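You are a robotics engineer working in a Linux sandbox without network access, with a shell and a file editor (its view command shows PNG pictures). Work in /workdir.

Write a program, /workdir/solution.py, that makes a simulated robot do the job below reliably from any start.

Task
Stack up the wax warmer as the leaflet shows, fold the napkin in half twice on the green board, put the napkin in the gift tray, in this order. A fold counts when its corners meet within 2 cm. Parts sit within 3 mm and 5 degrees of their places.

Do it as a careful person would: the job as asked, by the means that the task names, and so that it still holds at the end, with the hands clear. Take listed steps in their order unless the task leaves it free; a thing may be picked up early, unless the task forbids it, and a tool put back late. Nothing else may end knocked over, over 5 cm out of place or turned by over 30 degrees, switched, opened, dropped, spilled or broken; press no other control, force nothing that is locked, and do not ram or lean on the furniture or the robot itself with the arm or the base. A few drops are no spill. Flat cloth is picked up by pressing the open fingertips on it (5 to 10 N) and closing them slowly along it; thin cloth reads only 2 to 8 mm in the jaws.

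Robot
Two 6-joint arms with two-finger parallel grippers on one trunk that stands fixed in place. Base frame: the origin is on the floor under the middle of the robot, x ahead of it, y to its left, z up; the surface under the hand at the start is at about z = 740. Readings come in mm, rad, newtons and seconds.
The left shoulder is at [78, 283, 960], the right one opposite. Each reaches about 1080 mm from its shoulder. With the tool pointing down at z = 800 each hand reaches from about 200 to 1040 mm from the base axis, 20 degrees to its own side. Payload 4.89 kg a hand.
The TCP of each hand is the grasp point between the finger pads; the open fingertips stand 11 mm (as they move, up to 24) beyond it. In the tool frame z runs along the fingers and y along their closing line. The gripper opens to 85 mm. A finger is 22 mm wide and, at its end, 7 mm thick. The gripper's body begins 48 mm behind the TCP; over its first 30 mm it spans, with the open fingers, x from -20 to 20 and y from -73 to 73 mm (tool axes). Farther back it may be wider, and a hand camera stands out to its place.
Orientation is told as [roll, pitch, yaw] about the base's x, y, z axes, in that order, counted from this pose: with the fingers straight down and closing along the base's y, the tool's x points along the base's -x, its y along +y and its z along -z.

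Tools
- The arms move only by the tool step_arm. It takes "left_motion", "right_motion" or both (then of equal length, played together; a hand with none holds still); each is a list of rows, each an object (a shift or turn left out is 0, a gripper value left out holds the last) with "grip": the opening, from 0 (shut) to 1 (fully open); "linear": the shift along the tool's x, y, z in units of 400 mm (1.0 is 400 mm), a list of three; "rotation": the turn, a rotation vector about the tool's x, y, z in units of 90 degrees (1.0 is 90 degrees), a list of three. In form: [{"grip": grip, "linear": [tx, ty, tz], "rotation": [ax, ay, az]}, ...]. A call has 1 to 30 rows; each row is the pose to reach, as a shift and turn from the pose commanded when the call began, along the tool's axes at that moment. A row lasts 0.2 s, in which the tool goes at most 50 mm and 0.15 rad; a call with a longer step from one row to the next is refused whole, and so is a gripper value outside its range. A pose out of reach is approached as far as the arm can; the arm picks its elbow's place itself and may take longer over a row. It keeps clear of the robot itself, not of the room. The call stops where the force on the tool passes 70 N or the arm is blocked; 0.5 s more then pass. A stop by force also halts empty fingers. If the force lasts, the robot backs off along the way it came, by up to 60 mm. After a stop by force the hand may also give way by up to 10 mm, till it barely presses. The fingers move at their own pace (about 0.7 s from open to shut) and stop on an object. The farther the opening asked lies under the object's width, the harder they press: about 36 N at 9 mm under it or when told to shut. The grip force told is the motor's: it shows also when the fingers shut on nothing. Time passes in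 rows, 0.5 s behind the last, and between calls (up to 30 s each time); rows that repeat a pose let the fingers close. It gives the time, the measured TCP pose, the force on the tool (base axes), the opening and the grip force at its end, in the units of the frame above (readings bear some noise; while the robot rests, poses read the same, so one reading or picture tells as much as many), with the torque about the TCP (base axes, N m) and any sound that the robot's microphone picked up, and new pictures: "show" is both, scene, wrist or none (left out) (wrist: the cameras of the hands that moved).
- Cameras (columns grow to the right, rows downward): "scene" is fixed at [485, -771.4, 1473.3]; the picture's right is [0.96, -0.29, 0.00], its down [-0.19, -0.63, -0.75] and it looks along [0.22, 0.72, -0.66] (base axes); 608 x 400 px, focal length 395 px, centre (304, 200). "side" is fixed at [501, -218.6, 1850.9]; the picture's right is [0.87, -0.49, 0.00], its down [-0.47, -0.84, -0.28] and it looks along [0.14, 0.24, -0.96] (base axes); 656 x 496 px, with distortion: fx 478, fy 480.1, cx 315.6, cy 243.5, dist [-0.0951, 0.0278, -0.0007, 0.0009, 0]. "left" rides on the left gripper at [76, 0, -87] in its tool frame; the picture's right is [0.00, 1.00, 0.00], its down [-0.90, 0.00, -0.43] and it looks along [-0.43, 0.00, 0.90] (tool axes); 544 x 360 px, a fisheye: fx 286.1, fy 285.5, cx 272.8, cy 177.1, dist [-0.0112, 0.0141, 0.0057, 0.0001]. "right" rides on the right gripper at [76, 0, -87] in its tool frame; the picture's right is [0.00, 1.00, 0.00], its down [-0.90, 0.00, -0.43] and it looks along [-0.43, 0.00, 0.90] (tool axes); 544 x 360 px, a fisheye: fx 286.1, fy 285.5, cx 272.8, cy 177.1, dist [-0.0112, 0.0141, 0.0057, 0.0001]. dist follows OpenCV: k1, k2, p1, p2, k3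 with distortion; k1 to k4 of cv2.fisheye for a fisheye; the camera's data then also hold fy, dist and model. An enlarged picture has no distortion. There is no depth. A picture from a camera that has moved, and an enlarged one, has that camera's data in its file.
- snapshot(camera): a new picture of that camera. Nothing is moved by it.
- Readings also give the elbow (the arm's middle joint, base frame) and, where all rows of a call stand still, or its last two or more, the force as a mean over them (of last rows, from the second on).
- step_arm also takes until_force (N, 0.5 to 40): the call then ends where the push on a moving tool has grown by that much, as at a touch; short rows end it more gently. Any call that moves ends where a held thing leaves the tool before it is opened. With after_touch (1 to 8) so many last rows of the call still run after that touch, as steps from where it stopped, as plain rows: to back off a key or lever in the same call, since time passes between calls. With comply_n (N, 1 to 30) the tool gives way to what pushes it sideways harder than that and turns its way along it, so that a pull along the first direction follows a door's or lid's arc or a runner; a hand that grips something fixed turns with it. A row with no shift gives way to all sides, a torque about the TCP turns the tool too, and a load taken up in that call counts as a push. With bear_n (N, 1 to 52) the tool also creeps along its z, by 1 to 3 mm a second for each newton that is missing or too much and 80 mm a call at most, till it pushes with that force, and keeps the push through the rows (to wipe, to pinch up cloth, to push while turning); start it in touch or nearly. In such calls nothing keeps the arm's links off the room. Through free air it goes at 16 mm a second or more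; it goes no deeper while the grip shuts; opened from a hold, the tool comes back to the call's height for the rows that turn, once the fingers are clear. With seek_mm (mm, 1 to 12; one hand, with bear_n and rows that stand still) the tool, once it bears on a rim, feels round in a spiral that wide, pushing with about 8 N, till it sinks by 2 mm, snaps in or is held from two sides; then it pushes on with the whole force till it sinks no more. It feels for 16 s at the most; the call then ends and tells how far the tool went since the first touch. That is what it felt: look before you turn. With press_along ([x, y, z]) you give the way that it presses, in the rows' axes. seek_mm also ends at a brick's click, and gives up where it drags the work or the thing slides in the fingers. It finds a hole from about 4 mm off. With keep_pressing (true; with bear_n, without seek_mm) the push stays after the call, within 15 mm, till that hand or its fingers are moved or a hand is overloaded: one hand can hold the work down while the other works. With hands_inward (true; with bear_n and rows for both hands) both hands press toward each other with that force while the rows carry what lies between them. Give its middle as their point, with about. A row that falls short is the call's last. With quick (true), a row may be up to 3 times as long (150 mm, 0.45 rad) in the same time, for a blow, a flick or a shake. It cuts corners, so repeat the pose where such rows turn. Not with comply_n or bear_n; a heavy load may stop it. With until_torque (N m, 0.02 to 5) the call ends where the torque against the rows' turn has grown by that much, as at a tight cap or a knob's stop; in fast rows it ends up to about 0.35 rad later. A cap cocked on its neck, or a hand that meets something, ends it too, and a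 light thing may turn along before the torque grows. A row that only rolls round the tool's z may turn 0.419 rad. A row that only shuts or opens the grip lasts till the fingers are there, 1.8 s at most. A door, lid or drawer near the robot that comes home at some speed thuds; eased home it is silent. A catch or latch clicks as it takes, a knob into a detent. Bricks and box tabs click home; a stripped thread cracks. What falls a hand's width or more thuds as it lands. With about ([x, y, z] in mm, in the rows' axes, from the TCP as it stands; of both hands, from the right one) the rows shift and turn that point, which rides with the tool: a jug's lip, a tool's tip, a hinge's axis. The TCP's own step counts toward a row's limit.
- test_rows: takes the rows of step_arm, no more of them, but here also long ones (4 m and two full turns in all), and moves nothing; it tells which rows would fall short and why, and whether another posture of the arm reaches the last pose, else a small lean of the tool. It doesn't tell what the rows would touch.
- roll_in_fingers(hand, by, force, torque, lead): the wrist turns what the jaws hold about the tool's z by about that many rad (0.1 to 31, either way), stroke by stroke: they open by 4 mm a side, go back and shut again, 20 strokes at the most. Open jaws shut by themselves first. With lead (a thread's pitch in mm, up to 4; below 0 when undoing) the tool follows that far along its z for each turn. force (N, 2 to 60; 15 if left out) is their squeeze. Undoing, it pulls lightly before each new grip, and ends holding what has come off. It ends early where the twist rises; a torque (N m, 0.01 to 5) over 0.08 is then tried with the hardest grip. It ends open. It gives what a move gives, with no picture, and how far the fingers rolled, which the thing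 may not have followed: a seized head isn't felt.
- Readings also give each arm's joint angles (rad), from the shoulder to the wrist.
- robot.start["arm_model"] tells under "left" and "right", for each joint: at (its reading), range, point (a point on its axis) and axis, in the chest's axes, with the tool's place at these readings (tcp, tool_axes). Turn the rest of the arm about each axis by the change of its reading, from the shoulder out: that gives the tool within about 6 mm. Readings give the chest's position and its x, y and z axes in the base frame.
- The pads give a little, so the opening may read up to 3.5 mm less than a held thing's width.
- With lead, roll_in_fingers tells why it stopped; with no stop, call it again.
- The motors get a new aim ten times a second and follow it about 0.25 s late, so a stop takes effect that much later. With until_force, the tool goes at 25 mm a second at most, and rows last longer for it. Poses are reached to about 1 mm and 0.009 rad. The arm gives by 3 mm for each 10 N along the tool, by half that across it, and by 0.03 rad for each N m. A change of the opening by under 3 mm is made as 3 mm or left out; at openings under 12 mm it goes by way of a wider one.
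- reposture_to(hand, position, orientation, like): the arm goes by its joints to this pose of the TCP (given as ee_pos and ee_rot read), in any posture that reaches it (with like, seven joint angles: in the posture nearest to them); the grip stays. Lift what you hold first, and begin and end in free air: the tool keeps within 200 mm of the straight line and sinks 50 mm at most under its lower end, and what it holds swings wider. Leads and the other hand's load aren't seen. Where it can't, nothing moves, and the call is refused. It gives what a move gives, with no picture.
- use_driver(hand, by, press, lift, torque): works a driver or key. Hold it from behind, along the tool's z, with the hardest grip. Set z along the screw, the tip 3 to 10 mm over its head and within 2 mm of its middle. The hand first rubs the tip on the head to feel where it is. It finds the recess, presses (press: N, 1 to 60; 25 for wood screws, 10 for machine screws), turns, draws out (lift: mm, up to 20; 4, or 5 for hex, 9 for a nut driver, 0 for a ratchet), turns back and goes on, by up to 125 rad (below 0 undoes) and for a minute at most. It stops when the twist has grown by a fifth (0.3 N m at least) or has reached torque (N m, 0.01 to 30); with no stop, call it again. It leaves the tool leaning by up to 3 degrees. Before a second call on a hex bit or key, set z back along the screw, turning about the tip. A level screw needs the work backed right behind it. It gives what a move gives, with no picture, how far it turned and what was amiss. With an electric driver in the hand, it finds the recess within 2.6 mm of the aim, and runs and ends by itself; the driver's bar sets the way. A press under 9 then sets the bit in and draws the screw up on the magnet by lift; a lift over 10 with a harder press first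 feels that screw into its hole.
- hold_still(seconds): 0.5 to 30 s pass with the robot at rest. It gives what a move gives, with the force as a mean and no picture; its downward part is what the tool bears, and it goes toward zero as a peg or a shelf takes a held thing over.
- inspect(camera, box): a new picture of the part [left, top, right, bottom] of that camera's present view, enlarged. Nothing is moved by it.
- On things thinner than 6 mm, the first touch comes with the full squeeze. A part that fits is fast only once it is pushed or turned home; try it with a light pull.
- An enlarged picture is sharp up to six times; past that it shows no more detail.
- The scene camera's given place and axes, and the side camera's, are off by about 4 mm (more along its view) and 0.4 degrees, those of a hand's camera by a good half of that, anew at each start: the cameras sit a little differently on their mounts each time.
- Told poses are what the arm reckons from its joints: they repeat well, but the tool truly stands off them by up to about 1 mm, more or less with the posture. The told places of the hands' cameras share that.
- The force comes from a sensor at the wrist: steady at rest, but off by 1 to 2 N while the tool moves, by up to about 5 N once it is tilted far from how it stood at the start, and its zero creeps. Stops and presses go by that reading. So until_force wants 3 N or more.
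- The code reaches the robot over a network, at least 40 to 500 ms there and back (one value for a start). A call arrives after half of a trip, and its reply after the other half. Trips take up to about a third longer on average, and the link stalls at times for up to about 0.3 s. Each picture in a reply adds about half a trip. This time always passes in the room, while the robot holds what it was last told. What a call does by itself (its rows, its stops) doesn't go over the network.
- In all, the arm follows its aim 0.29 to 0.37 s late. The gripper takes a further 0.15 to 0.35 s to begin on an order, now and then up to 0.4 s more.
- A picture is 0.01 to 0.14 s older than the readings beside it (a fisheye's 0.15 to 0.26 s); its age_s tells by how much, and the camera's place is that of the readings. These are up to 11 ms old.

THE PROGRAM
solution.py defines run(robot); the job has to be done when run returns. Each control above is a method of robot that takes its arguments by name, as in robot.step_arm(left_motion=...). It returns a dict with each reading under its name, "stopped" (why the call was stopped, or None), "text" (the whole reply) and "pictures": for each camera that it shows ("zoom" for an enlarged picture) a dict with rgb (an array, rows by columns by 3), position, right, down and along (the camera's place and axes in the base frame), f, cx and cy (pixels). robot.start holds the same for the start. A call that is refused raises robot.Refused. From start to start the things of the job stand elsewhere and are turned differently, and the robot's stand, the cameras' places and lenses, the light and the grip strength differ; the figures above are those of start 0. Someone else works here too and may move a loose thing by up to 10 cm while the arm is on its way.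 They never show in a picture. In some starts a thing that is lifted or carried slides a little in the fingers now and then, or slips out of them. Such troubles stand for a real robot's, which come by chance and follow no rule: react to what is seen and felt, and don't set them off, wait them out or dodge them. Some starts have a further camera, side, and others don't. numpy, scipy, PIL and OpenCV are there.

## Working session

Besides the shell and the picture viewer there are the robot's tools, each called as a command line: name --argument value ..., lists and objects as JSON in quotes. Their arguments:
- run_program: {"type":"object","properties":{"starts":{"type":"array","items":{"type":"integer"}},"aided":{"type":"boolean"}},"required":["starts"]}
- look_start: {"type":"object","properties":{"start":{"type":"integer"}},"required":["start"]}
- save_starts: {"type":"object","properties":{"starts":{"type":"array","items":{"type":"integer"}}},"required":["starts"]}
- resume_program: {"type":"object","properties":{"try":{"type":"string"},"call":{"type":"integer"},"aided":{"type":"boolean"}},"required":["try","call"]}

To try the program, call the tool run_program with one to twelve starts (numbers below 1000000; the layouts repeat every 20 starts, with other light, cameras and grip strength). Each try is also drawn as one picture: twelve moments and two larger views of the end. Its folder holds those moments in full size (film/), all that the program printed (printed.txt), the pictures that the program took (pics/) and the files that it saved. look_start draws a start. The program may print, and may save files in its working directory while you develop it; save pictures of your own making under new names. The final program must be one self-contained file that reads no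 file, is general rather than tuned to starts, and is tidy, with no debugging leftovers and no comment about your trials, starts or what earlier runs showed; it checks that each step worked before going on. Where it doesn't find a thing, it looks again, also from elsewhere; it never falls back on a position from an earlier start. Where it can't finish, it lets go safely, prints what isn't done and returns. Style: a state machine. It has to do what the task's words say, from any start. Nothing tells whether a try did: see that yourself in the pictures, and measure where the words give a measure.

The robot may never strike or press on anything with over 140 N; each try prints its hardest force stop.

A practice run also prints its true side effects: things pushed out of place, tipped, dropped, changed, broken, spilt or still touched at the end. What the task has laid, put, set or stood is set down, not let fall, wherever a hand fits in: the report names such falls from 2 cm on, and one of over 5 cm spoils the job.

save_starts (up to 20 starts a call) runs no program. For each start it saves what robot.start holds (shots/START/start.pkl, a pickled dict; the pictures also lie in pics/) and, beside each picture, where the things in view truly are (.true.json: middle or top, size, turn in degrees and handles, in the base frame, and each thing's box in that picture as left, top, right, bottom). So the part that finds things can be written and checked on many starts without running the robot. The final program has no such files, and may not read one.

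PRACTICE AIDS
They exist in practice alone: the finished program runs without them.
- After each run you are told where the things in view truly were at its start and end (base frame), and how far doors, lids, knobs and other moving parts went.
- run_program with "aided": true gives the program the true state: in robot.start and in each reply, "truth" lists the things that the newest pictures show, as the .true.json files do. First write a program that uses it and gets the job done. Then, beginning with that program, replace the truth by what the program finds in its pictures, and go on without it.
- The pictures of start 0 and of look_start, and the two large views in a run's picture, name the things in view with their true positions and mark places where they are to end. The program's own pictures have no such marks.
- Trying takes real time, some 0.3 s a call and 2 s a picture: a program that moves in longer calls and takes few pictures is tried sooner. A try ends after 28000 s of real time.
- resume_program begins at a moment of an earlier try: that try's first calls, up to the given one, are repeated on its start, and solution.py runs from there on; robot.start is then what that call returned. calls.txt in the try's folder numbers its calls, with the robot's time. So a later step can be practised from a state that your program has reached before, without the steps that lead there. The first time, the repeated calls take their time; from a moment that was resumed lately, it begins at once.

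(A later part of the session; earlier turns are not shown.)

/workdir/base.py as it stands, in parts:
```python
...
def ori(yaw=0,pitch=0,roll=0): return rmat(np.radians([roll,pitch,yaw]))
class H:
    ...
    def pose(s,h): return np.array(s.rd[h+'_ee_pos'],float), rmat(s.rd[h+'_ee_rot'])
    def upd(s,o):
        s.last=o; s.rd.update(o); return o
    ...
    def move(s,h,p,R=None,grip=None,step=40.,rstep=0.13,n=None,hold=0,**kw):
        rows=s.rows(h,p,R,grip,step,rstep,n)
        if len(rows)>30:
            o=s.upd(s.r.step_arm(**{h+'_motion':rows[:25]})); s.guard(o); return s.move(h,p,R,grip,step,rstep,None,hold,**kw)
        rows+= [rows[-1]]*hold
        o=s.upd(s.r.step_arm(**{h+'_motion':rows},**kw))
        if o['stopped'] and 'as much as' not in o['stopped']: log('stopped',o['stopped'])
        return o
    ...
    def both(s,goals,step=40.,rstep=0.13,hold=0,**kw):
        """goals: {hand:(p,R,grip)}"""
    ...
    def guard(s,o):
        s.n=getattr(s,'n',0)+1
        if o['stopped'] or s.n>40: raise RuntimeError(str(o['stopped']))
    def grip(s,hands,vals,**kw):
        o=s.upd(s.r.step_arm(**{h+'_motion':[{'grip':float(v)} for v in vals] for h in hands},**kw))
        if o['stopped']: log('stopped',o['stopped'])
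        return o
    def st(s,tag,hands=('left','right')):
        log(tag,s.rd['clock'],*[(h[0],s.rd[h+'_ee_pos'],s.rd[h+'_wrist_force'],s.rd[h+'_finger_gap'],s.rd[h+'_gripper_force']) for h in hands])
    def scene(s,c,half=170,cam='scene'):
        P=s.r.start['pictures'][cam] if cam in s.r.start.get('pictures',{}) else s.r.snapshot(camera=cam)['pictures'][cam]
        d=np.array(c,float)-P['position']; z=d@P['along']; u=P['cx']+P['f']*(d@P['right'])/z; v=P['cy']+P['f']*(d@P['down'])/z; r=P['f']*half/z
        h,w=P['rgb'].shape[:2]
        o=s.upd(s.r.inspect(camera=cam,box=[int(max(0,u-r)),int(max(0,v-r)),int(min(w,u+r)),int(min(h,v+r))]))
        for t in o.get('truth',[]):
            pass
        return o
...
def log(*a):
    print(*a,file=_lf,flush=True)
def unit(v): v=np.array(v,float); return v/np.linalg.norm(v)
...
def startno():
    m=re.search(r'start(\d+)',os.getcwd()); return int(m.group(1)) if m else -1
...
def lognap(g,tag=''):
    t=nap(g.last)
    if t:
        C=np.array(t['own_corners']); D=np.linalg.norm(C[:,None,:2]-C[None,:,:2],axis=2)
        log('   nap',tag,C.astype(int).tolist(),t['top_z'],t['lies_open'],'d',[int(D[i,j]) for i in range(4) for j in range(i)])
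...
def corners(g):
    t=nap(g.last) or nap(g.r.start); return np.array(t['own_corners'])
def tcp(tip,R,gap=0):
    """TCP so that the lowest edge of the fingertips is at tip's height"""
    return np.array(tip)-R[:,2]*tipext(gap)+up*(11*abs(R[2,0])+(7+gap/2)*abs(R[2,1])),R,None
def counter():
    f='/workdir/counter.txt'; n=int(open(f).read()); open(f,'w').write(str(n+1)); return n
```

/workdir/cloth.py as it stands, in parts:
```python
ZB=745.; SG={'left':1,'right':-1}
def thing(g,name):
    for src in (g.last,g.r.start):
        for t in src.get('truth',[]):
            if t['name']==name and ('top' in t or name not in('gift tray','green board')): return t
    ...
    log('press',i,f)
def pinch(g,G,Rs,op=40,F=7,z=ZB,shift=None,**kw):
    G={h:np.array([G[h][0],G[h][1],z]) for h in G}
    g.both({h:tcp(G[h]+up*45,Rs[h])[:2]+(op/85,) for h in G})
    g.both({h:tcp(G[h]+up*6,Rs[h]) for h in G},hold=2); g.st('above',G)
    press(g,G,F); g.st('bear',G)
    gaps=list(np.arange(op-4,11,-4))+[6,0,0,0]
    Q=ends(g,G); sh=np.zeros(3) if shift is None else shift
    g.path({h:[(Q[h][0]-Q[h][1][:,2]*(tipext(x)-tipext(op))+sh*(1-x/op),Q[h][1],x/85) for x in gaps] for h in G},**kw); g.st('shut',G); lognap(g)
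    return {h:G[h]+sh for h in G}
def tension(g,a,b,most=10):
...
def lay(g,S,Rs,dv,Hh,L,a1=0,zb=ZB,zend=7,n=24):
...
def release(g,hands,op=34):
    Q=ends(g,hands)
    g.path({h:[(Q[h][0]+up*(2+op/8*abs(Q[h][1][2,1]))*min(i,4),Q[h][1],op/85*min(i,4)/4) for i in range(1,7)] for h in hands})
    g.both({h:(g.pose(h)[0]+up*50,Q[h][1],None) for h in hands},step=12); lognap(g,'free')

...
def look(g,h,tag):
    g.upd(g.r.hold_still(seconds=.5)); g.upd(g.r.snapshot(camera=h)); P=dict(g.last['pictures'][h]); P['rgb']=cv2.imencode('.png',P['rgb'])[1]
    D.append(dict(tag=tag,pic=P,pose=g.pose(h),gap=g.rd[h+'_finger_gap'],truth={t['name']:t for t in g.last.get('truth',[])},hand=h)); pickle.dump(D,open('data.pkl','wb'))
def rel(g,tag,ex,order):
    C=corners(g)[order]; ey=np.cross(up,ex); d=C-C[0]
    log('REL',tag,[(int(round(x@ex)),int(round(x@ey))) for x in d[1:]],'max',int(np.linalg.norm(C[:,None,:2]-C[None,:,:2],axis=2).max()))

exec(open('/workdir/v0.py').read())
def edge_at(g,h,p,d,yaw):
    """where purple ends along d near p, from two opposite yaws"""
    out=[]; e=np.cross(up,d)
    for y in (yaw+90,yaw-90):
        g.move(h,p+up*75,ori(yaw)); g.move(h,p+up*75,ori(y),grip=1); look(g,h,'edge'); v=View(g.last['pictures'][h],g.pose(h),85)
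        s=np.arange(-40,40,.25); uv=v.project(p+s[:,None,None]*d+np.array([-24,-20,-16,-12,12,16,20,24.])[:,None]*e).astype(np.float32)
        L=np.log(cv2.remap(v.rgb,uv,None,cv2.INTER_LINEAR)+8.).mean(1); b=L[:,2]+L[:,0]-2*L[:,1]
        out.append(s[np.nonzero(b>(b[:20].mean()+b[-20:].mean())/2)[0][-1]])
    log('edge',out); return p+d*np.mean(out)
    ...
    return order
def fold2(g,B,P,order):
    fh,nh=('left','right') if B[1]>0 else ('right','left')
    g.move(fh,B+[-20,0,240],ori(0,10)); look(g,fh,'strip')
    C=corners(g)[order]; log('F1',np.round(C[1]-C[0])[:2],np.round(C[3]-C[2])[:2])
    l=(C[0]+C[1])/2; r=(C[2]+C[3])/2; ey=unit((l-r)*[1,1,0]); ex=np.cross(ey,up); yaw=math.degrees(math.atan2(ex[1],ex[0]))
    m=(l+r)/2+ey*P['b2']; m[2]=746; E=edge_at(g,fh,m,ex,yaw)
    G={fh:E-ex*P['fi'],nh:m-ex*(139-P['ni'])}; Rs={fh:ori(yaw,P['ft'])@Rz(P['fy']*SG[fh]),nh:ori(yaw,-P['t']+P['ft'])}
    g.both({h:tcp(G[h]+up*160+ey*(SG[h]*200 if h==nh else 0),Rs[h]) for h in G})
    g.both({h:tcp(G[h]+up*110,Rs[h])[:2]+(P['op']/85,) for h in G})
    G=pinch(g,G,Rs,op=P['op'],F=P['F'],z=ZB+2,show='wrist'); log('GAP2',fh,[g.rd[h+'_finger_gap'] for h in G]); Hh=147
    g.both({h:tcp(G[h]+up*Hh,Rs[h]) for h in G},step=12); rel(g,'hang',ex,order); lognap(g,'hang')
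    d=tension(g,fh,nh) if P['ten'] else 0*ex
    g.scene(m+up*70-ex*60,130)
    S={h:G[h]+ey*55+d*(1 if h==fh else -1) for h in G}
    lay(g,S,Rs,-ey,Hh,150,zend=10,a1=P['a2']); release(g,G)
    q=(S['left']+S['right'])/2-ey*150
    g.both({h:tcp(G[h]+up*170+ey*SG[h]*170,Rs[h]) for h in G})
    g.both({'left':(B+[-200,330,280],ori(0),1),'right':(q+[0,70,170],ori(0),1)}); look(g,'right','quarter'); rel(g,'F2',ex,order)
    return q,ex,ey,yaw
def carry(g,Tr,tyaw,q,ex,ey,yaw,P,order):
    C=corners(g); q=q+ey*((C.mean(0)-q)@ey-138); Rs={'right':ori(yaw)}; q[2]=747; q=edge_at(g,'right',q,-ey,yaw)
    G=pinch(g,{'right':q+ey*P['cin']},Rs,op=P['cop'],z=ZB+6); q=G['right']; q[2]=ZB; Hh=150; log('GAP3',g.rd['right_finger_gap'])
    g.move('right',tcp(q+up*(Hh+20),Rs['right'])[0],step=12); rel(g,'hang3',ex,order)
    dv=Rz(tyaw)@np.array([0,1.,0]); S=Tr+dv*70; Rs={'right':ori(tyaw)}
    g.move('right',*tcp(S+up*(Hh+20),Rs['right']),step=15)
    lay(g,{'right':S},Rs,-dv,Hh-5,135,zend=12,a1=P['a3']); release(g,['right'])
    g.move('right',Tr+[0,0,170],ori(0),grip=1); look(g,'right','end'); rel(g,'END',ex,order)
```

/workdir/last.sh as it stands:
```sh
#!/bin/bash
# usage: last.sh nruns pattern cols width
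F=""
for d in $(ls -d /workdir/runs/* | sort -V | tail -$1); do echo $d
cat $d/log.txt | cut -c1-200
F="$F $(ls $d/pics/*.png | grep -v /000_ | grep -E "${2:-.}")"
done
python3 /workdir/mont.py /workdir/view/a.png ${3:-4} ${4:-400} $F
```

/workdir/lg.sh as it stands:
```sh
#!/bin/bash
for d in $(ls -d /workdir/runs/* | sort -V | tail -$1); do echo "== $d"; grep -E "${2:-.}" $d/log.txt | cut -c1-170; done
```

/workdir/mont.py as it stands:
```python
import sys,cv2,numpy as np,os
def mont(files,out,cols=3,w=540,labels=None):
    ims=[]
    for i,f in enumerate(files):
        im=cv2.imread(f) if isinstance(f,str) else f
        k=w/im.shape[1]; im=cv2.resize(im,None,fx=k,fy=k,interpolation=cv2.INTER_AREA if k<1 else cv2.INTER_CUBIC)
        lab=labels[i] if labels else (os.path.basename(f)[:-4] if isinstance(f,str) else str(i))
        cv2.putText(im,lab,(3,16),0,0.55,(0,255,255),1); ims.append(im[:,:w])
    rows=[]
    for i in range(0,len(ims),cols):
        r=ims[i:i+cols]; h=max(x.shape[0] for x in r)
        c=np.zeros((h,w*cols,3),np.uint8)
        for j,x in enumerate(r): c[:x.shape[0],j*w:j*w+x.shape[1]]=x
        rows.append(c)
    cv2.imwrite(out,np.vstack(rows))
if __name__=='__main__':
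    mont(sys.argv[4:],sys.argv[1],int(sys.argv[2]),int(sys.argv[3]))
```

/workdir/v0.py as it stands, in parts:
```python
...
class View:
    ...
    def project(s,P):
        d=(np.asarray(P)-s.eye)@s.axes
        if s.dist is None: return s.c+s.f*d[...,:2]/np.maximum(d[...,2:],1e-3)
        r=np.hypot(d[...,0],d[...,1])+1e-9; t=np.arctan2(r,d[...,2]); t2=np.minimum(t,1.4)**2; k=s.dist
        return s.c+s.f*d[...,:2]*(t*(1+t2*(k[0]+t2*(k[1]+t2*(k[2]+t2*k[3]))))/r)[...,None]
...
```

```bash
cd /workdir && echo 0 > counter.txt && python3 - <<'EOF'
s=open('cloth.py').read()
a=s.index('def fold2('); b=s.index('def carry(')
s=s[:a]+'''def fold2(g,B,P,order):
    fh,nh=('left','right') if B[1]>0 else ('right','left')
    g.upd(g.r.hold_still(seconds=.5)); g.upd(g.r.snapshot(camera=fh))
    C=corners(g)[order]; log('F1',np.round(C[1]-C[0])[:2],np.round(C[3]-C[2])[:2])
    l=(C[0]+C[1])/2; r=(C[2]+C[3])/2; ey=unit((l-r)*[1,1,0]); ex=np.cross(ey,up); yaw=math.degrees(math.atan2(ex[1],ex[0]))
    m=(l+r)/2+ey*P['b2']; m[2]=746
    G={fh:m-ex*P['fi'],nh:m-ex*(139-P['ni'])}; Rs={fh:ori(yaw+180),nh:ori(yaw,-P['t'])}
    g.move(fh,G[fh]+up*160,ori(-90*SG[fh]))
    g.both({h:tcp(G[h]+up*160+ey*(SG[h]*200 if h==nh else 0),Rs[h]) for h in G})
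    g.guard(g.both({h:tcp(G[h]+up*110,Rs[h])[:2]+(P['op']/85,) for h in G}))
    G=pinch(g,G,Rs,op=P['op'],F=P['F'],z=ZB+2,end=P['end'],show='wrist'); log('GAP2',fh,[g.rd[h+'_finger_gap'] for h in G]); Hh=147
    g.both({h:tcp(G[h]+up*40,Rs[h]) for h in G},step=6,show='wrist'); lognap(g,'40'); log('GAP2',fh,[g.rd[h+'_finger_gap'] for h in G])
    g.both({h:tcp(G[h]+up*Hh,Rs[h]) for h in G},step=12,show='wrist'); rel(g,'hang',ex,order); lognap(g,'hang')
    if corners(g)[:,2].min()<750 and np.ptp(corners(g)[:,0])>35: return
    d=tension(g,fh,nh) if P['ten'] else 0*ex
    S={h:G[h]+ey*55+d*(1 if h==fh else -1) for h in G}
    lay(g,S,Rs,-ey,Hh,150,zend=10,a1=P['a2']); release(g,G)
    q=(S['left']+S['right'])/2-ey*150
    g.both({h:tcp(G[h]+up*170+ey*SG[h]*170,Rs[h]) for h in G})
    g.move(fh,g.pose(fh)[0],ori(-90*SG[fh]))
    g.both({'left':(B+[-200,330,280],ori(0),1),'right':(q+[0,70,170],ori(0),1)}); look(g,'right','quarter'); rel(g,'F2',ex,order)
    return q,ex,ey,yaw
'''+s[b:]
s=s.replace("shift=None,**kw)","shift=None,end=0,**kw)").replace("+[6,0,0,0]","+([6,0,0,0] if end==0 else [end]*3)")
open('cloth.py','w').write(s)
EOF
cat > solution.py <<'EOF'
exec(open('/workdir/base.py').read()); exec(open('/workdir/cloth.py').read())
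def run(robot):
    g=H(robot); v=counter()
    P=dict(b1=0,fi=27,ni=18,t=28,op=40,F=7,b2=0,ten=0,a2=0,end=0)
    P.update([dict(),dict(end=3),dict(op=56),dict(fi=36,t=32)][v]); log(P)
    fold2(g,np.array([710,80,744.]),P,[3,0,2,1])
EOF
```

```text
(no output)
```

resume_program --try "runs/018_start241" --call 14 --aided true

```text
start 241: the program ran to its end; ended at 77 s after 14 calls; force stops 0; side effects: gift napkin is still touched; picture: runs/020_start241/film.png
truly, at the start (base frame, mm): warmer foot middle [736.0, 329.0, 750.0], turned 72.0 degrees; tealight cup middle [767.0, 621.0, 749.0], turned 41.0 degrees; tealight middle [591.0, 537.0, 756.0], turned -24.0 degrees; warmer sleeve middle [611.0, 356.0, 775.0], turned 21.0 degrees; copper collar middle [894.0, 340.0, 749.0], turned 63.0 degrees; melting dish middle [899.0, 557.0, 750.0], turned 68.0 degrees; wax tart middle [640.0, 441.0, 748.0], turned -170.0 degrees; pierced dome middle [812.0, 477.0, 760.0], turned 91.0 degrees; napkin middle [730.0, 75.0, 744.0], its own corners [[581.0, 217.0, 745.0], [587.0, -64.0, 745.0], [871.0, -62.0, 745.0], [864.0, 219.0, 745.0]], 100% lying open; green board top [710.0, 80.0, 744.0], turned -90.0 degrees; gift tray top [674.0, -235.0, 745.0], turned -93.0 degrees; gift tray middle [674.0, -235.0, 751.0], turned -93.0 degrees
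truly, at the end (base frame, mm): warmer foot middle [736.0, 329.0, 750.0], turned 72.0 degrees; tealight cup middle [767.0, 621.0, 749.0], turned 41.0 degrees; tealight middle [591.0, 537.0, 756.0], turned -24.0 degrees; warmer sleeve middle [611.0, 356.0, 775.0], turned 21.0 degrees; copper collar middle [894.0, 340.0, 749.0], turned 63.0 degrees; melting dish middle [899.0, 557.0, 750.0], turned 68.0 degrees; wax tart middle [640.0, 441.0, 748.0], turned -170.0 degrees; pierced dome middle [812.0, 477.0, 760.0], turned 91.0 degrees; napkin middle [655.0, 72.0, 830.0], its own corners [[697.0, 100.0, 745.0], [676.0, 53.0, 745.0], [724.0, 62.0, 768.0], [733.0, 81.0, 768.0]], 8% lying open; green board top [710.0, 80.0, 744.0], turned -90.0 degrees; gift tray top [674.0, -235.0, 745.0], turned -93.0 degrees; gift tray middle [674.0, -235.0, 751.0], turned -93.0 degrees; warmer leaflet middle [1052.0, 246.0, 873.0], turned -91.0 degrees
```

```bash
cd /workdir && ./last.sh 1 "left" 4 480
```

```text
/workdir/runs/020_start241
{'b1': 0, 'fi': 27, 'ni': 18, 't': 28, 'op': 40, 'F': 7, 'b2': 0, 'ten': 0, 'a2': 0, 'end': 0}
F1 [-2.  4.] [-3.  3.]
above 54.9 ('l', [701.3, 72.5, 776.6], [0.5, -0.4, 0.1], 40.3, 0.2) ('r', [596.1, 69.7, 779.0], [-0.8, 0.0, -1.7], 40.3, 0.0)
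press 3 {'left': 7.0, 'right': 6.4}
bear 61.6 ('l', [701.1, 72.3, 768.0], [-0.7, 0.4, 7.1], 40.7, 0.0) ('r', [596.1, 69.9, 770.2], [-0.9, -0.2, 4.7], 40.7, 0.8)
shut 71.7 ('l', [701.9, 72.8, 770.0], [0.2, -0.6, 6.0], 5.3, 2.5) ('r', [595.0, 70.3, 771.5], [1.4, 1.6, 4.8], 6.1, 3.8)
   nap  [[717, 208, 745], [721, -60, 745], [734, -52, 745], [729, 195, 745]] 764.0 0.49 d [268, 260, 15, 17, 255, 247]
GAP2 left [5.3, 6.1]
   nap 40 [[715, 201, 745], [717, -49, 745], [731, -38, 745], [727, 188, 745]] 800.0 0.45 d [250, 239, 17, 17, 237, 226]
GAP2 left [1.9, 2.3]
REL hang [(-36, 20), (-8, -16), (-56, -28)] max 62
   nap hang [[697, 100, 745], [678, 52, 745], [725, 65, 768], [733, 81, 768]] 909.0 0.08 d [51, 44, 48, 40, 62, 17]
```

View /workdir/view/a.png

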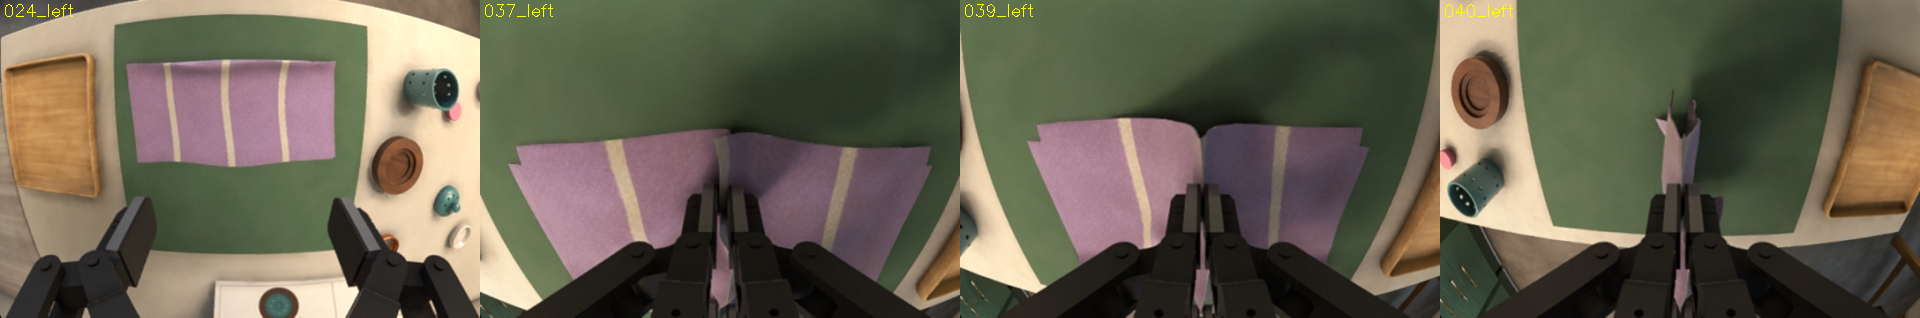

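```bash
cd /workdir && python3 - <<'EOF'
s=open('cloth.py').read()
a=s.index('def edge_at(')
s=s[:a]+'''def scan(g,h,p,ex,yaw):
    """outline along ex through p, and the stripe's offset near both ends, from two opposite yaws"""
    out=[]; ey=np.cross(up,ex)
    for y in (yaw+90,yaw-90):
        g.move(h,p+up*100,ori(yaw)); g.move(h,p+up*100,ori(y),grip=1); look(g,h,'edge'); v=View(g.last['pictures'][h],g.pose(h),85)
        def line(o,d,s,side): 
            uv=v.project(o+s[:,None,None]*d+np.array(side)[:,None]*np.cross(up,d)).astype(np.float32)
            return np.log(cv2.remap(v.rgb,uv,None,cv2.INTER_LINEAR)+8.).mean(1)
        s=np.arange(-100,100,.25); L=line(p,ex,s,[-24,-20,-16,16,20,24.]); b=L[:,2]+L[:,0]-2*L[:,1]
        k=np.nonzero(b>(b[300:500].mean()+min(b[:20].mean(),b[-20:].mean()))/2)[0]; k=np.split(k,np.nonzero(np.diff(k)>8)[0]+1); k=max(k,key=len); e=[s[k[0]],s[k[-1]]]
        for x in (e[0]+20,e[1]-20):
            t=np.arange(-25,25,.25); L=line(p+ex*x,ey,t,[-3,0,3.]); b=L[:,1]-L[:,2]; e.append(t[b>(b.max()+np.median(b))/2].mean())
        out.append(e)
    log('scan',np.round(out,1).tolist()); g.move(h,p+up*120,ori(yaw)); return np.mean(out,0)
def fold1(g,B,P):
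    C=corners(g); fi=sorted(np.argsort(C[:,0])[2:],key=lambda i:-C[i,1]); ni=sorted(np.argsort(C[:,0])[:2],key=lambda i:-C[i,1])
    far=C[fi]; near=C[ni]; order=[fi[0],ni[0],fi[1],ni[1]]
    l,r=(far[0]+near[0])/2,(far[1]+near[1])/2; ey=unit((l-r)*[1,1,0]); ex=np.cross(ey,up); yaw=math.degrees(math.atan2(ex[1],ex[0]))
    G={'left':l-ey*20+ex*P['b1'],'right':r+ey*10+ex*P['b1']}; Hh=145
    Rs={h:ori(yaw+90) for h in G}; w=np.linalg.norm(G['left']-G['right'])/2
    g.both({h:tcp(G[h]+up*130,Rs[h]) for h in G})
    G=pinch(g,G,Rs); log('GAP1',[g.rd[h+'_finger_gap'] for h in G])
    g.both({h:tcp(G[h]+up*Hh,Rs[h]) for h in G},step=12); lognap(g,'hang')
    ex=np.array([1.,0,0]); S={h:np.array([B[0]-125,B[1]-15+w*SG[h],ZB]) for h in G}; Rs={h:ori(90) for h in G}
    lay(g,S,Rs,ex,Hh,150); release(g,G)
    g.both({'right':(B+[-150,-330,280],ori(0),1),'left':(B+[-150,330,280],ori(0),1)},show='scene')
    return order
def fold2(g,B,P,order):
    fh,nh=('left','right') if B[1]>0 else ('right','left')
    g.move(fh,B+[-80,0,220],ori(0,10)); look(g,fh,'strip')
    C=corners(g)[order]; log('F1',np.round(C[1]-C[0])[:2],np.round(C[3]-C[2])[:2])
    l=(C[0]+C[1])/2; r=(C[2]+C[3])/2; ey=unit((l-r)*[1,1,0]); ex=np.cross(ey,up); yaw=math.degrees(math.atan2(ex[1],ex[0]))
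    m=(l+r)/2+ex*68; m[2]=746; e0,e1,s0,s1=scan(g,fh,m,ex,yaw); t=P['t']
    G={nh:m+ex*(e0+P['fi']+11*math.cos(math.radians(t)))+ey*s0*P['st'],fh:m+ex*(e1-P['ni'])+ey*s1*P['st']}; Rs={fh:ori(yaw+180,P['ft']),nh:ori(yaw,-t)}
    g.move(fh,G[fh]+up*160,ori(-90*SG[fh]))
    g.both({h:tcp(G[h]+up*160+ey*(SG[h]*200 if h==nh else 0),Rs[h]) for h in G})
    g.guard(g.both({h:tcp(G[h]+up*110,Rs[h])[:2]+(P['op']/85,) for h in G}))
    G=pinch(g,G,Rs,op=P['op'],F=P['F'],z=ZB+2,end=P['end'],show='wrist'); log('GAP2',fh,[g.rd[h+'_finger_gap'] for h in G]); Hh=147
    g.both({h:tcp(G[h]+up*40,Rs[h]) for h in G},step=6); log('GAP2',fh,[g.rd[h+'_finger_gap'] for h in G])
    g.both({h:tcp(G[h]+up*Hh,Rs[h]) for h in G},step=12); g.scene(m+up*70,130); rel(g,'hang',ex,order); lognap(g,'hang')
    if corners(g)[:,2].min()<750 and np.ptp(corners(g)[:,0])>35: return
    d=tension(g,fh,nh) if P['ten'] else 0*ex
    S={h:G[h]-ey*75+d*(1 if h==fh else -1) for h in G}
    lay(g,S,Rs,ey,Hh,150,zend=10,a1=P['a2']); release(g,G)
    q=(S['left']+S['right'])/2+ey*150
    g.both({h:tcp(G[h]+up*190+ey*SG[h]*170,Rs[h]) for h in G})
    g.move(fh,g.pose(fh)[0],ori(-90*SG[fh]))
    g.both({'left':(B+[-200,330,280],ori(0),1),'right':(q+[0,-70,170],ori(0),1)}); look(g,'right','quarter'); rel(g,'F2',ex,order)
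    return q,ex,ey,yaw
'''
s=s.replace("def pinch(g,G,Rs,op=40,F=7,z=ZB,shift=None,end=0,**kw):","def pinch(g,G,Rs,op=40,F=7,z=ZB,shift=None,end=0,**kw):\n    kw.pop('x',0)")
s=s.replace("for x in gaps] for h in G},**kw); g.st('shut',G)","for x in gaps] for h in G}); g.grip(G,[end/85]*6,**kw); g.st('shut',G)")
open('cloth.py','w').write(s)
EOF
cat > solution.py <<'EOF'
exec(open('/workdir/base.py').read()); exec(open('/workdir/cloth.py').read())
def run(robot):
    g=H(robot); v=startno()//20%4
    P=dict(b1=0,fi=4,ni=10,t=26,ft=0,op=40,F=7,ten=0,a2=0,end=0,st=1)
    P.update([dict(),dict(fi=7),dict(fi=1,t=14,ft=-10),dict(st=0.5)][v]); log(P)
    B=np.array(thing(g,'green board')['top'])
    order=fold1(g,B,P); fold2(g,B,P,order)
EOF
```

```text
(no output)
```

run_program --starts '[321,342,365,387]' --aided true

```text
start 321: the program ran to its end; ended at 120 s after 49 calls; force stops 0; side effects: none; picture: runs/021_start321/film.png
truly, at the start (base frame, mm): warmer foot middle [736.0, 329.0, 750.0], turned 72.0 degrees; tealight cup middle [767.0, 620.0, 749.0], turned 41.0 degrees; tealight middle [591.0, 537.0, 756.0], turned -24.0 degrees; warmer sleeve middle [611.0, 356.0, 775.0], turned 21.0 degrees; copper collar middle [894.0, 340.0, 749.0], turned 63.0 degrees; melting dish middle [899.0, 557.0, 750.0], turned 68.0 degrees; wax tart middle [640.0, 441.0, 748.0], turned -170.0 degrees; pierced dome middle [812.0, 477.0, 760.0], turned 91.0 degrees; napkin middle [730.0, 75.0, 744.0], its own corners [[581.0, 217.0, 745.0], [587.0, -64.0, 745.0], [871.0, -62.0, 745.0], [864.0, 219.0, 745.0]], 100% lying open; green board top [710.0, 80.0, 744.0], turned -90.0 degrees; gift tray top [674.0, -235.0, 745.0], turned -93.0 degrees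; gift tray middle [674.0, -235.0, 751.0], turned -93.0 degrees; wax tablet middle [705.0, 820.0, 789.0], turned -82.0 degrees
truly, at the end (base frame, mm): warmer foot middle [736.0, 329.0, 750.0], turned 72.0 degrees; tealight cup middle [767.0, 620.0, 749.0], turned 41.0 degrees; tealight middle [591.0, 537.0, 756.0], turned -24.0 degrees; warmer sleeve middle [611.0, 356.0, 775.0], turned 21.0 degrees; copper collar middle [894.0, 340.0, 749.0], turned 63.0 degrees; melting dish middle [899.0, 557.0, 750.0], turned 68.0 degrees; wax tart middle [640.0, 441.0, 748.0], turned -170.0 degrees; pierced dome middle [812.0, 477.0, 760.0], turned 91.0 degrees; napkin middle [683.0, 88.0, 750.0], its own corners [[605.0, 30.0, 745.0], [617.0, 18.0, 748.0], [626.0, 13.0, 747.0], [622.0, 18.0, 745.0]], 28% lying open; green board top [710.0, 80.0, 744.0], turned -90.0 degrees; gift tray top [674.0, -235.0, 745.0], turned -93.0 degrees; gift tray middle [674.0, -235.0, 751.0], turned -93.0 degrees; warmer leaflet middle [1052.0, 246.0, 873.0], turned -91.0 degrees

start 342: the program ran to its end; ended at 123 s after 50 calls; force stops 0; side effects: none; picture: runs/021_start342/film.png
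truly, at the start (base frame, mm): warmer foot middle [743.0, 181.0, 750.0], turned 16.0 degrees; tealight cup middle [598.0, 156.0, 749.0], turned 165.0 degrees; tealight middle [848.0, 404.0, 756.0], turned -18.0 degrees; warmer sleeve middle [710.0, 287.0, 775.0], turned -91.0 degrees; copper collar middle [896.0, 222.0, 749.0], turned 101.0 degrees; melting dish middle [928.0, 312.0, 750.0], turned 38.0 degrees; wax tart middle [628.0, 260.0, 748.0], turned 148.0 degrees; pierced dome middle [624.0, 411.0, 760.0], turned 13.0 degrees; napkin middle [749.0, -82.0, 744.0], its own corners [[588.0, 46.0, 745.0], [619.0, -233.0, 745.0], [902.0, -206.0, 745.0], [870.0, 74.0, 745.0]], 100% lying open; green board top [760.0, -70.0, 744.0], turned -90.0 degrees; gift tray top [684.0, -377.0, 745.0], turned -92.0 degrees; gift tray middle [684.0, -377.0, 751.0], turned -92.0 degrees
truly, at the end (base frame, mm): warmer foot middle [743.0, 181.0, 750.0], turned 16.0 degrees; tealight cup middle [598.0, 156.0, 749.0], turned 165.0 degrees; tealight middle [848.0, 404.0, 756.0], turned -18.0 degrees; warmer sleeve middle [710.0, 287.0, 775.0], turned -91.0 degrees; copper collar middle [896.0, 222.0, 749.0], turned 101.0 degrees; melting dish middle [928.0, 312.0, 750.0], turned 38.0 degrees; wax tart middle [628.0, 260.0, 748.0], turned 148.0 degrees; pierced dome middle [624.0, 411.0, 760.0], turned 13.0 degrees; napkin middle [730.0, -65.0, 748.0], its own corners [[651.0, -121.0, 745.0], [662.0, -135.0, 749.0], [671.0, -138.0, 747.0], [668.0, -134.0, 745.0]], 28% lying open; green board top [760.0, -70.0, 744.0], turned -90.0 degrees; gift tray top [684.0, -377.0, 745.0], turned -92.0 degrees; gift tray middle [684.0, -377.0, 751.0], turned -92.0 degrees; warmer leaflet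 middle [1106.0, 159.0, 873.0], turned -90.0 degrees

start 365: the program ran to its end; ended at 113 s after 49 calls; force stops 0; side effects: none; picture: runs/021_start365/film.png
truly, at the start (base frame, mm): warmer foot middle [592.0, 191.0, 750.0], turned -23.0 degrees; tealight cup middle [488.0, 136.0, 749.0], turned 76.0 degrees; tealight middle [547.0, 314.0, 756.0], turned 45.0 degrees; warmer sleeve middle [652.0, 431.0, 775.0], turned 28.0 degrees; copper collar middle [773.0, 224.0, 749.0], turned -44.0 degrees; melting dish middle [819.0, 115.0, 750.0], turned -3.0 degrees; wax tart middle [730.0, 115.0, 748.0], turned -88.0 degrees; pierced dome middle [810.0, 401.0, 760.0], turned -162.0 degrees; napkin middle [630.0, -131.0, 744.0], its own corners [[488.0, 18.0, 745.0], [481.0, -263.0, 745.0], [764.0, -275.0, 745.0], [771.0, 7.0, 745.0]], 100% lying open; green board top [660.0, -120.0, 744.0], turned -90.0 degrees; gift tray top [609.0, -428.0, 745.0], turned -96.0 degrees; wax tablet middle [655.0, 620.0, 789.0], turned -82.0 degrees; folded class t-shirt middle [702.0, 627.0, 771.0], turned -89.0 degrees; folded class t-shirt middle [694.0, 619.0, 750.0], turned -91.0 degrees; gift tray middle [609.0, -428.0, 751.0], turned -96.0 degrees; warmer leaflet middle [1022.0, 145.0, 873.0], turned -93.0 degrees
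truly, at the end (base frame, mm): warmer foot middle [592.0, 191.0, 750.0], turned -23.0 degrees; tealight cup middle [488.0, 136.0, 749.0], turned 76.0 degrees; tealight middle [547.0, 314.0, 756.0], turned 45.0 degrees; warmer sleeve middle [652.0, 431.0, 775.0], turned 28.0 degrees; copper collar middle [773.0, 224.0, 749.0], turned -44.0 degrees; melting dish middle [819.0, 115.0, 750.0], turned -3.0 degrees; wax tart middle [730.0, 115.0, 748.0], turned -88.0 degrees; pierced dome middle [810.0, 401.0, 760.0], turned -162.0 degrees; napkin middle [631.0, -111.0, 750.0], its own corners [[552.0, -169.0, 745.0], [566.0, -184.0, 748.0], [570.0, -183.0, 747.0], [564.0, -174.0, 745.0]], 28% lying open; green board top [660.0, -120.0, 744.0], turned -90.0 degrees; gift tray top [609.0, -428.0, 745.0], turned -96.0 degrees; gift tray middle [609.0, -428.0, 751.0], turned -96.0 degrees

start 387: the program ran to its end; ended at 121 s after 48 calls; force stops 0; side effects: none; picture: runs/021_start387/film.png
truly, at the start (base frame, mm): warmer foot middle [636.0, 286.0, 750.0], turned -152.0 degrees; tealight cup middle [746.0, 153.0, 749.0], turned -97.0 degrees; tealight middle [785.0, 236.0, 756.0], turned 50.0 degrees; warmer sleeve middle [760.0, 330.0, 775.0], turned -53.0 degrees; copper collar middle [746.0, 481.0, 749.0], turned 53.0 degrees; melting dish middle [876.0, 267.0, 750.0], turned 101.0 degrees; wax tart middle [632.0, 447.0, 748.0], turned -145.0 degrees; pierced dome middle [875.0, 364.0, 760.0], turned 10.0 degrees; napkin middle [780.0, -79.0, 744.0], its own corners [[626.0, 58.0, 745.0], [642.0, -222.0, 745.0], [925.0, -212.0, 745.0], [909.0, 69.0, 745.0]], 100% lying open; green board top [760.0, -70.0, 744.0], turned -90.0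 degrees; gift tray top [787.0, -393.0, 745.0], turned -84.0 degrees; wax tablet middle [755.0, 670.0, 789.0], turned -82.0 degrees; folded class t-shirt middle [802.0, 677.0, 771.0], turned -89.0 degrees; folded class t-shirt middle [794.0, 669.0, 750.0], turned -91.0 degrees; gift tray middle [787.0, -393.0, 751.0], turned -84.0 degrees
truly, at the end (base frame, mm): warmer foot middle [636.0, 286.0, 750.0], turned -152.0 degrees; tealight cup middle [746.0, 153.0, 749.0], turned -97.0 degrees; tealight middle [785.0, 236.0, 756.0], turned 50.0 degrees; warmer sleeve middle [760.0, 330.0, 775.0], turned -53.0 degrees; copper collar middle [746.0, 481.0, 749.0], turned 53.0 degrees; melting dish middle [876.0, 267.0, 750.0], turned 101.0 degrees; wax tart middle [632.0, 447.0, 748.0], turned -145.0 degrees; pierced dome middle [875.0, 364.0, 760.0], turned 10.0 degrees; napkin middle [733.0, -58.0, 750.0], its own corners [[653.0, -111.0, 745.0], [670.0, -133.0, 747.0], [671.0, -132.0, 746.0], [671.0, -123.0, 745.0]], 27% lying open; green board top [760.0, -70.0, 744.0], turned -90.0 degrees; gift tray top [787.0, -393.0, 745.0], turned -84.0 degrees; gift tray middle [787.0, -393.0, 751.0], turned -84.0 degrees
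```

```bash
cd /workdir && ./lg.sh 4 "GAP2|REL|F1|stopped|scan|nap hang"; python3 mont.py view/a.png 4 420 $(for k in 3 5 6 7 8; do for d in runs/021*; do ls $d/pics/*.png | grep -v /000_ | sed -n ${k}p; done; done)
```

```text
== /workdir/runs/021_start321
   nap hang [[724, 221, 762], [728, -60, 759], [728, -63, 759], [735, 217, 766]] 899.0 0.09 d [281, 284, 3, 11, 277, 280]
F1 [-12.   4.] [-9.  3.]
scan [[-67.0, 71.5, -7.2, -8.0], [-70.5, 68.2, -3.2, -6.0]]
GAP2 left [3.6, 8.1]
GAP2 left [3.6, 1.5]
REL hang [(-10, 5), (6, -20), (-2, -19)] max 29
   nap hang [[604, 78, 767], [612, 54, 774], [620, 53, 766], [614, 73, 766]] 907.0 0.09 d [25, 29, 8, 11, 19, 20]
REL F2 [(-17, 12), (4, -5), (-5, 0)] max 27
== /workdir/runs/021_start342
   nap hang [[727, 62, 758], [761, -218, 759], [762, -220, 758], [729, 58, 763]] 899.0 0.08 d [282, 284, 2, 4, 277, 279]
F1 [-8.  6.] [-7.  3.]
scan [[-66.8, 73.5, -6.6, -7.9], [-74.8, 65.8, -2.6, -6.0]]
GAP2 right [4.8, 4.0]
GAP2 right [2.9, 4.0]
REL hang [(-13, 11), (7, -4), (-3, -9)] max 25
   nap hang [[654, -76, 769], [664, -96, 771], [674, -91, 763], [667, -87, 766]] 910.0 0.07 d [22, 25, 11, 17, 9, 8]
REL F2 [(-17, 13), (3, -4), (-6, -1)] max 26
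== /workdir/runs/021_start365
   nap hang [[630, 15, 760], [624, -266, 760], [624, -268, 759], [631, 12, 764]] 900.0 0.08 d [281, 283, 2, 3, 278, 280]
F1 [-13.   3.] [-6.  2.]
scan [[-69.2, 75.0, -6.4, -6.8], [-77.5, 67.2, -3.5, -6.8]]
GAP2 right [2.6, 2.0]
GAP2 right [2.6, 2.0]
REL hang [(-9, 3), (9, -22), (1, -28)] max 32
   nap hang [[559, -120, 768], [569, -151, 773], [577, -145, 767], [568, -123, 767]] 911.0 0.08 d [32, 30, 10, 9, 28, 23]
REL F2 [(-12, 5), (6, -9), (2, -10)] max 22
== /workdir/runs/021_start387
   nap hang [[769, 67, 762], [781, -214, 759], [781, -216, 758], [783, 64, 767]] 899.0 0.09 d [281, 283, 2, 14, 278, 280]
F1 [-14.   3.] [-7.  1.]
scan [[-69.8, 75.0, -4.5, -4.9], [-74.5, 70.5, -2.8, -5.9]]
GAP2 right [2.3, 8.2]
GAP2 right [2.3, 2.0]
REL hang [(-8, 1), (6, -23), (6, -22)] max 27
   nap hang [[653, -69, 773], [667, -92, 772], [667, -93, 768], [661, -70, 769]] 911.0 0.09 d [26, 27, 1, 8, 22, 23]
REL F2 [(-18, 12), (0, -9), (-1, -10)] max 27
```

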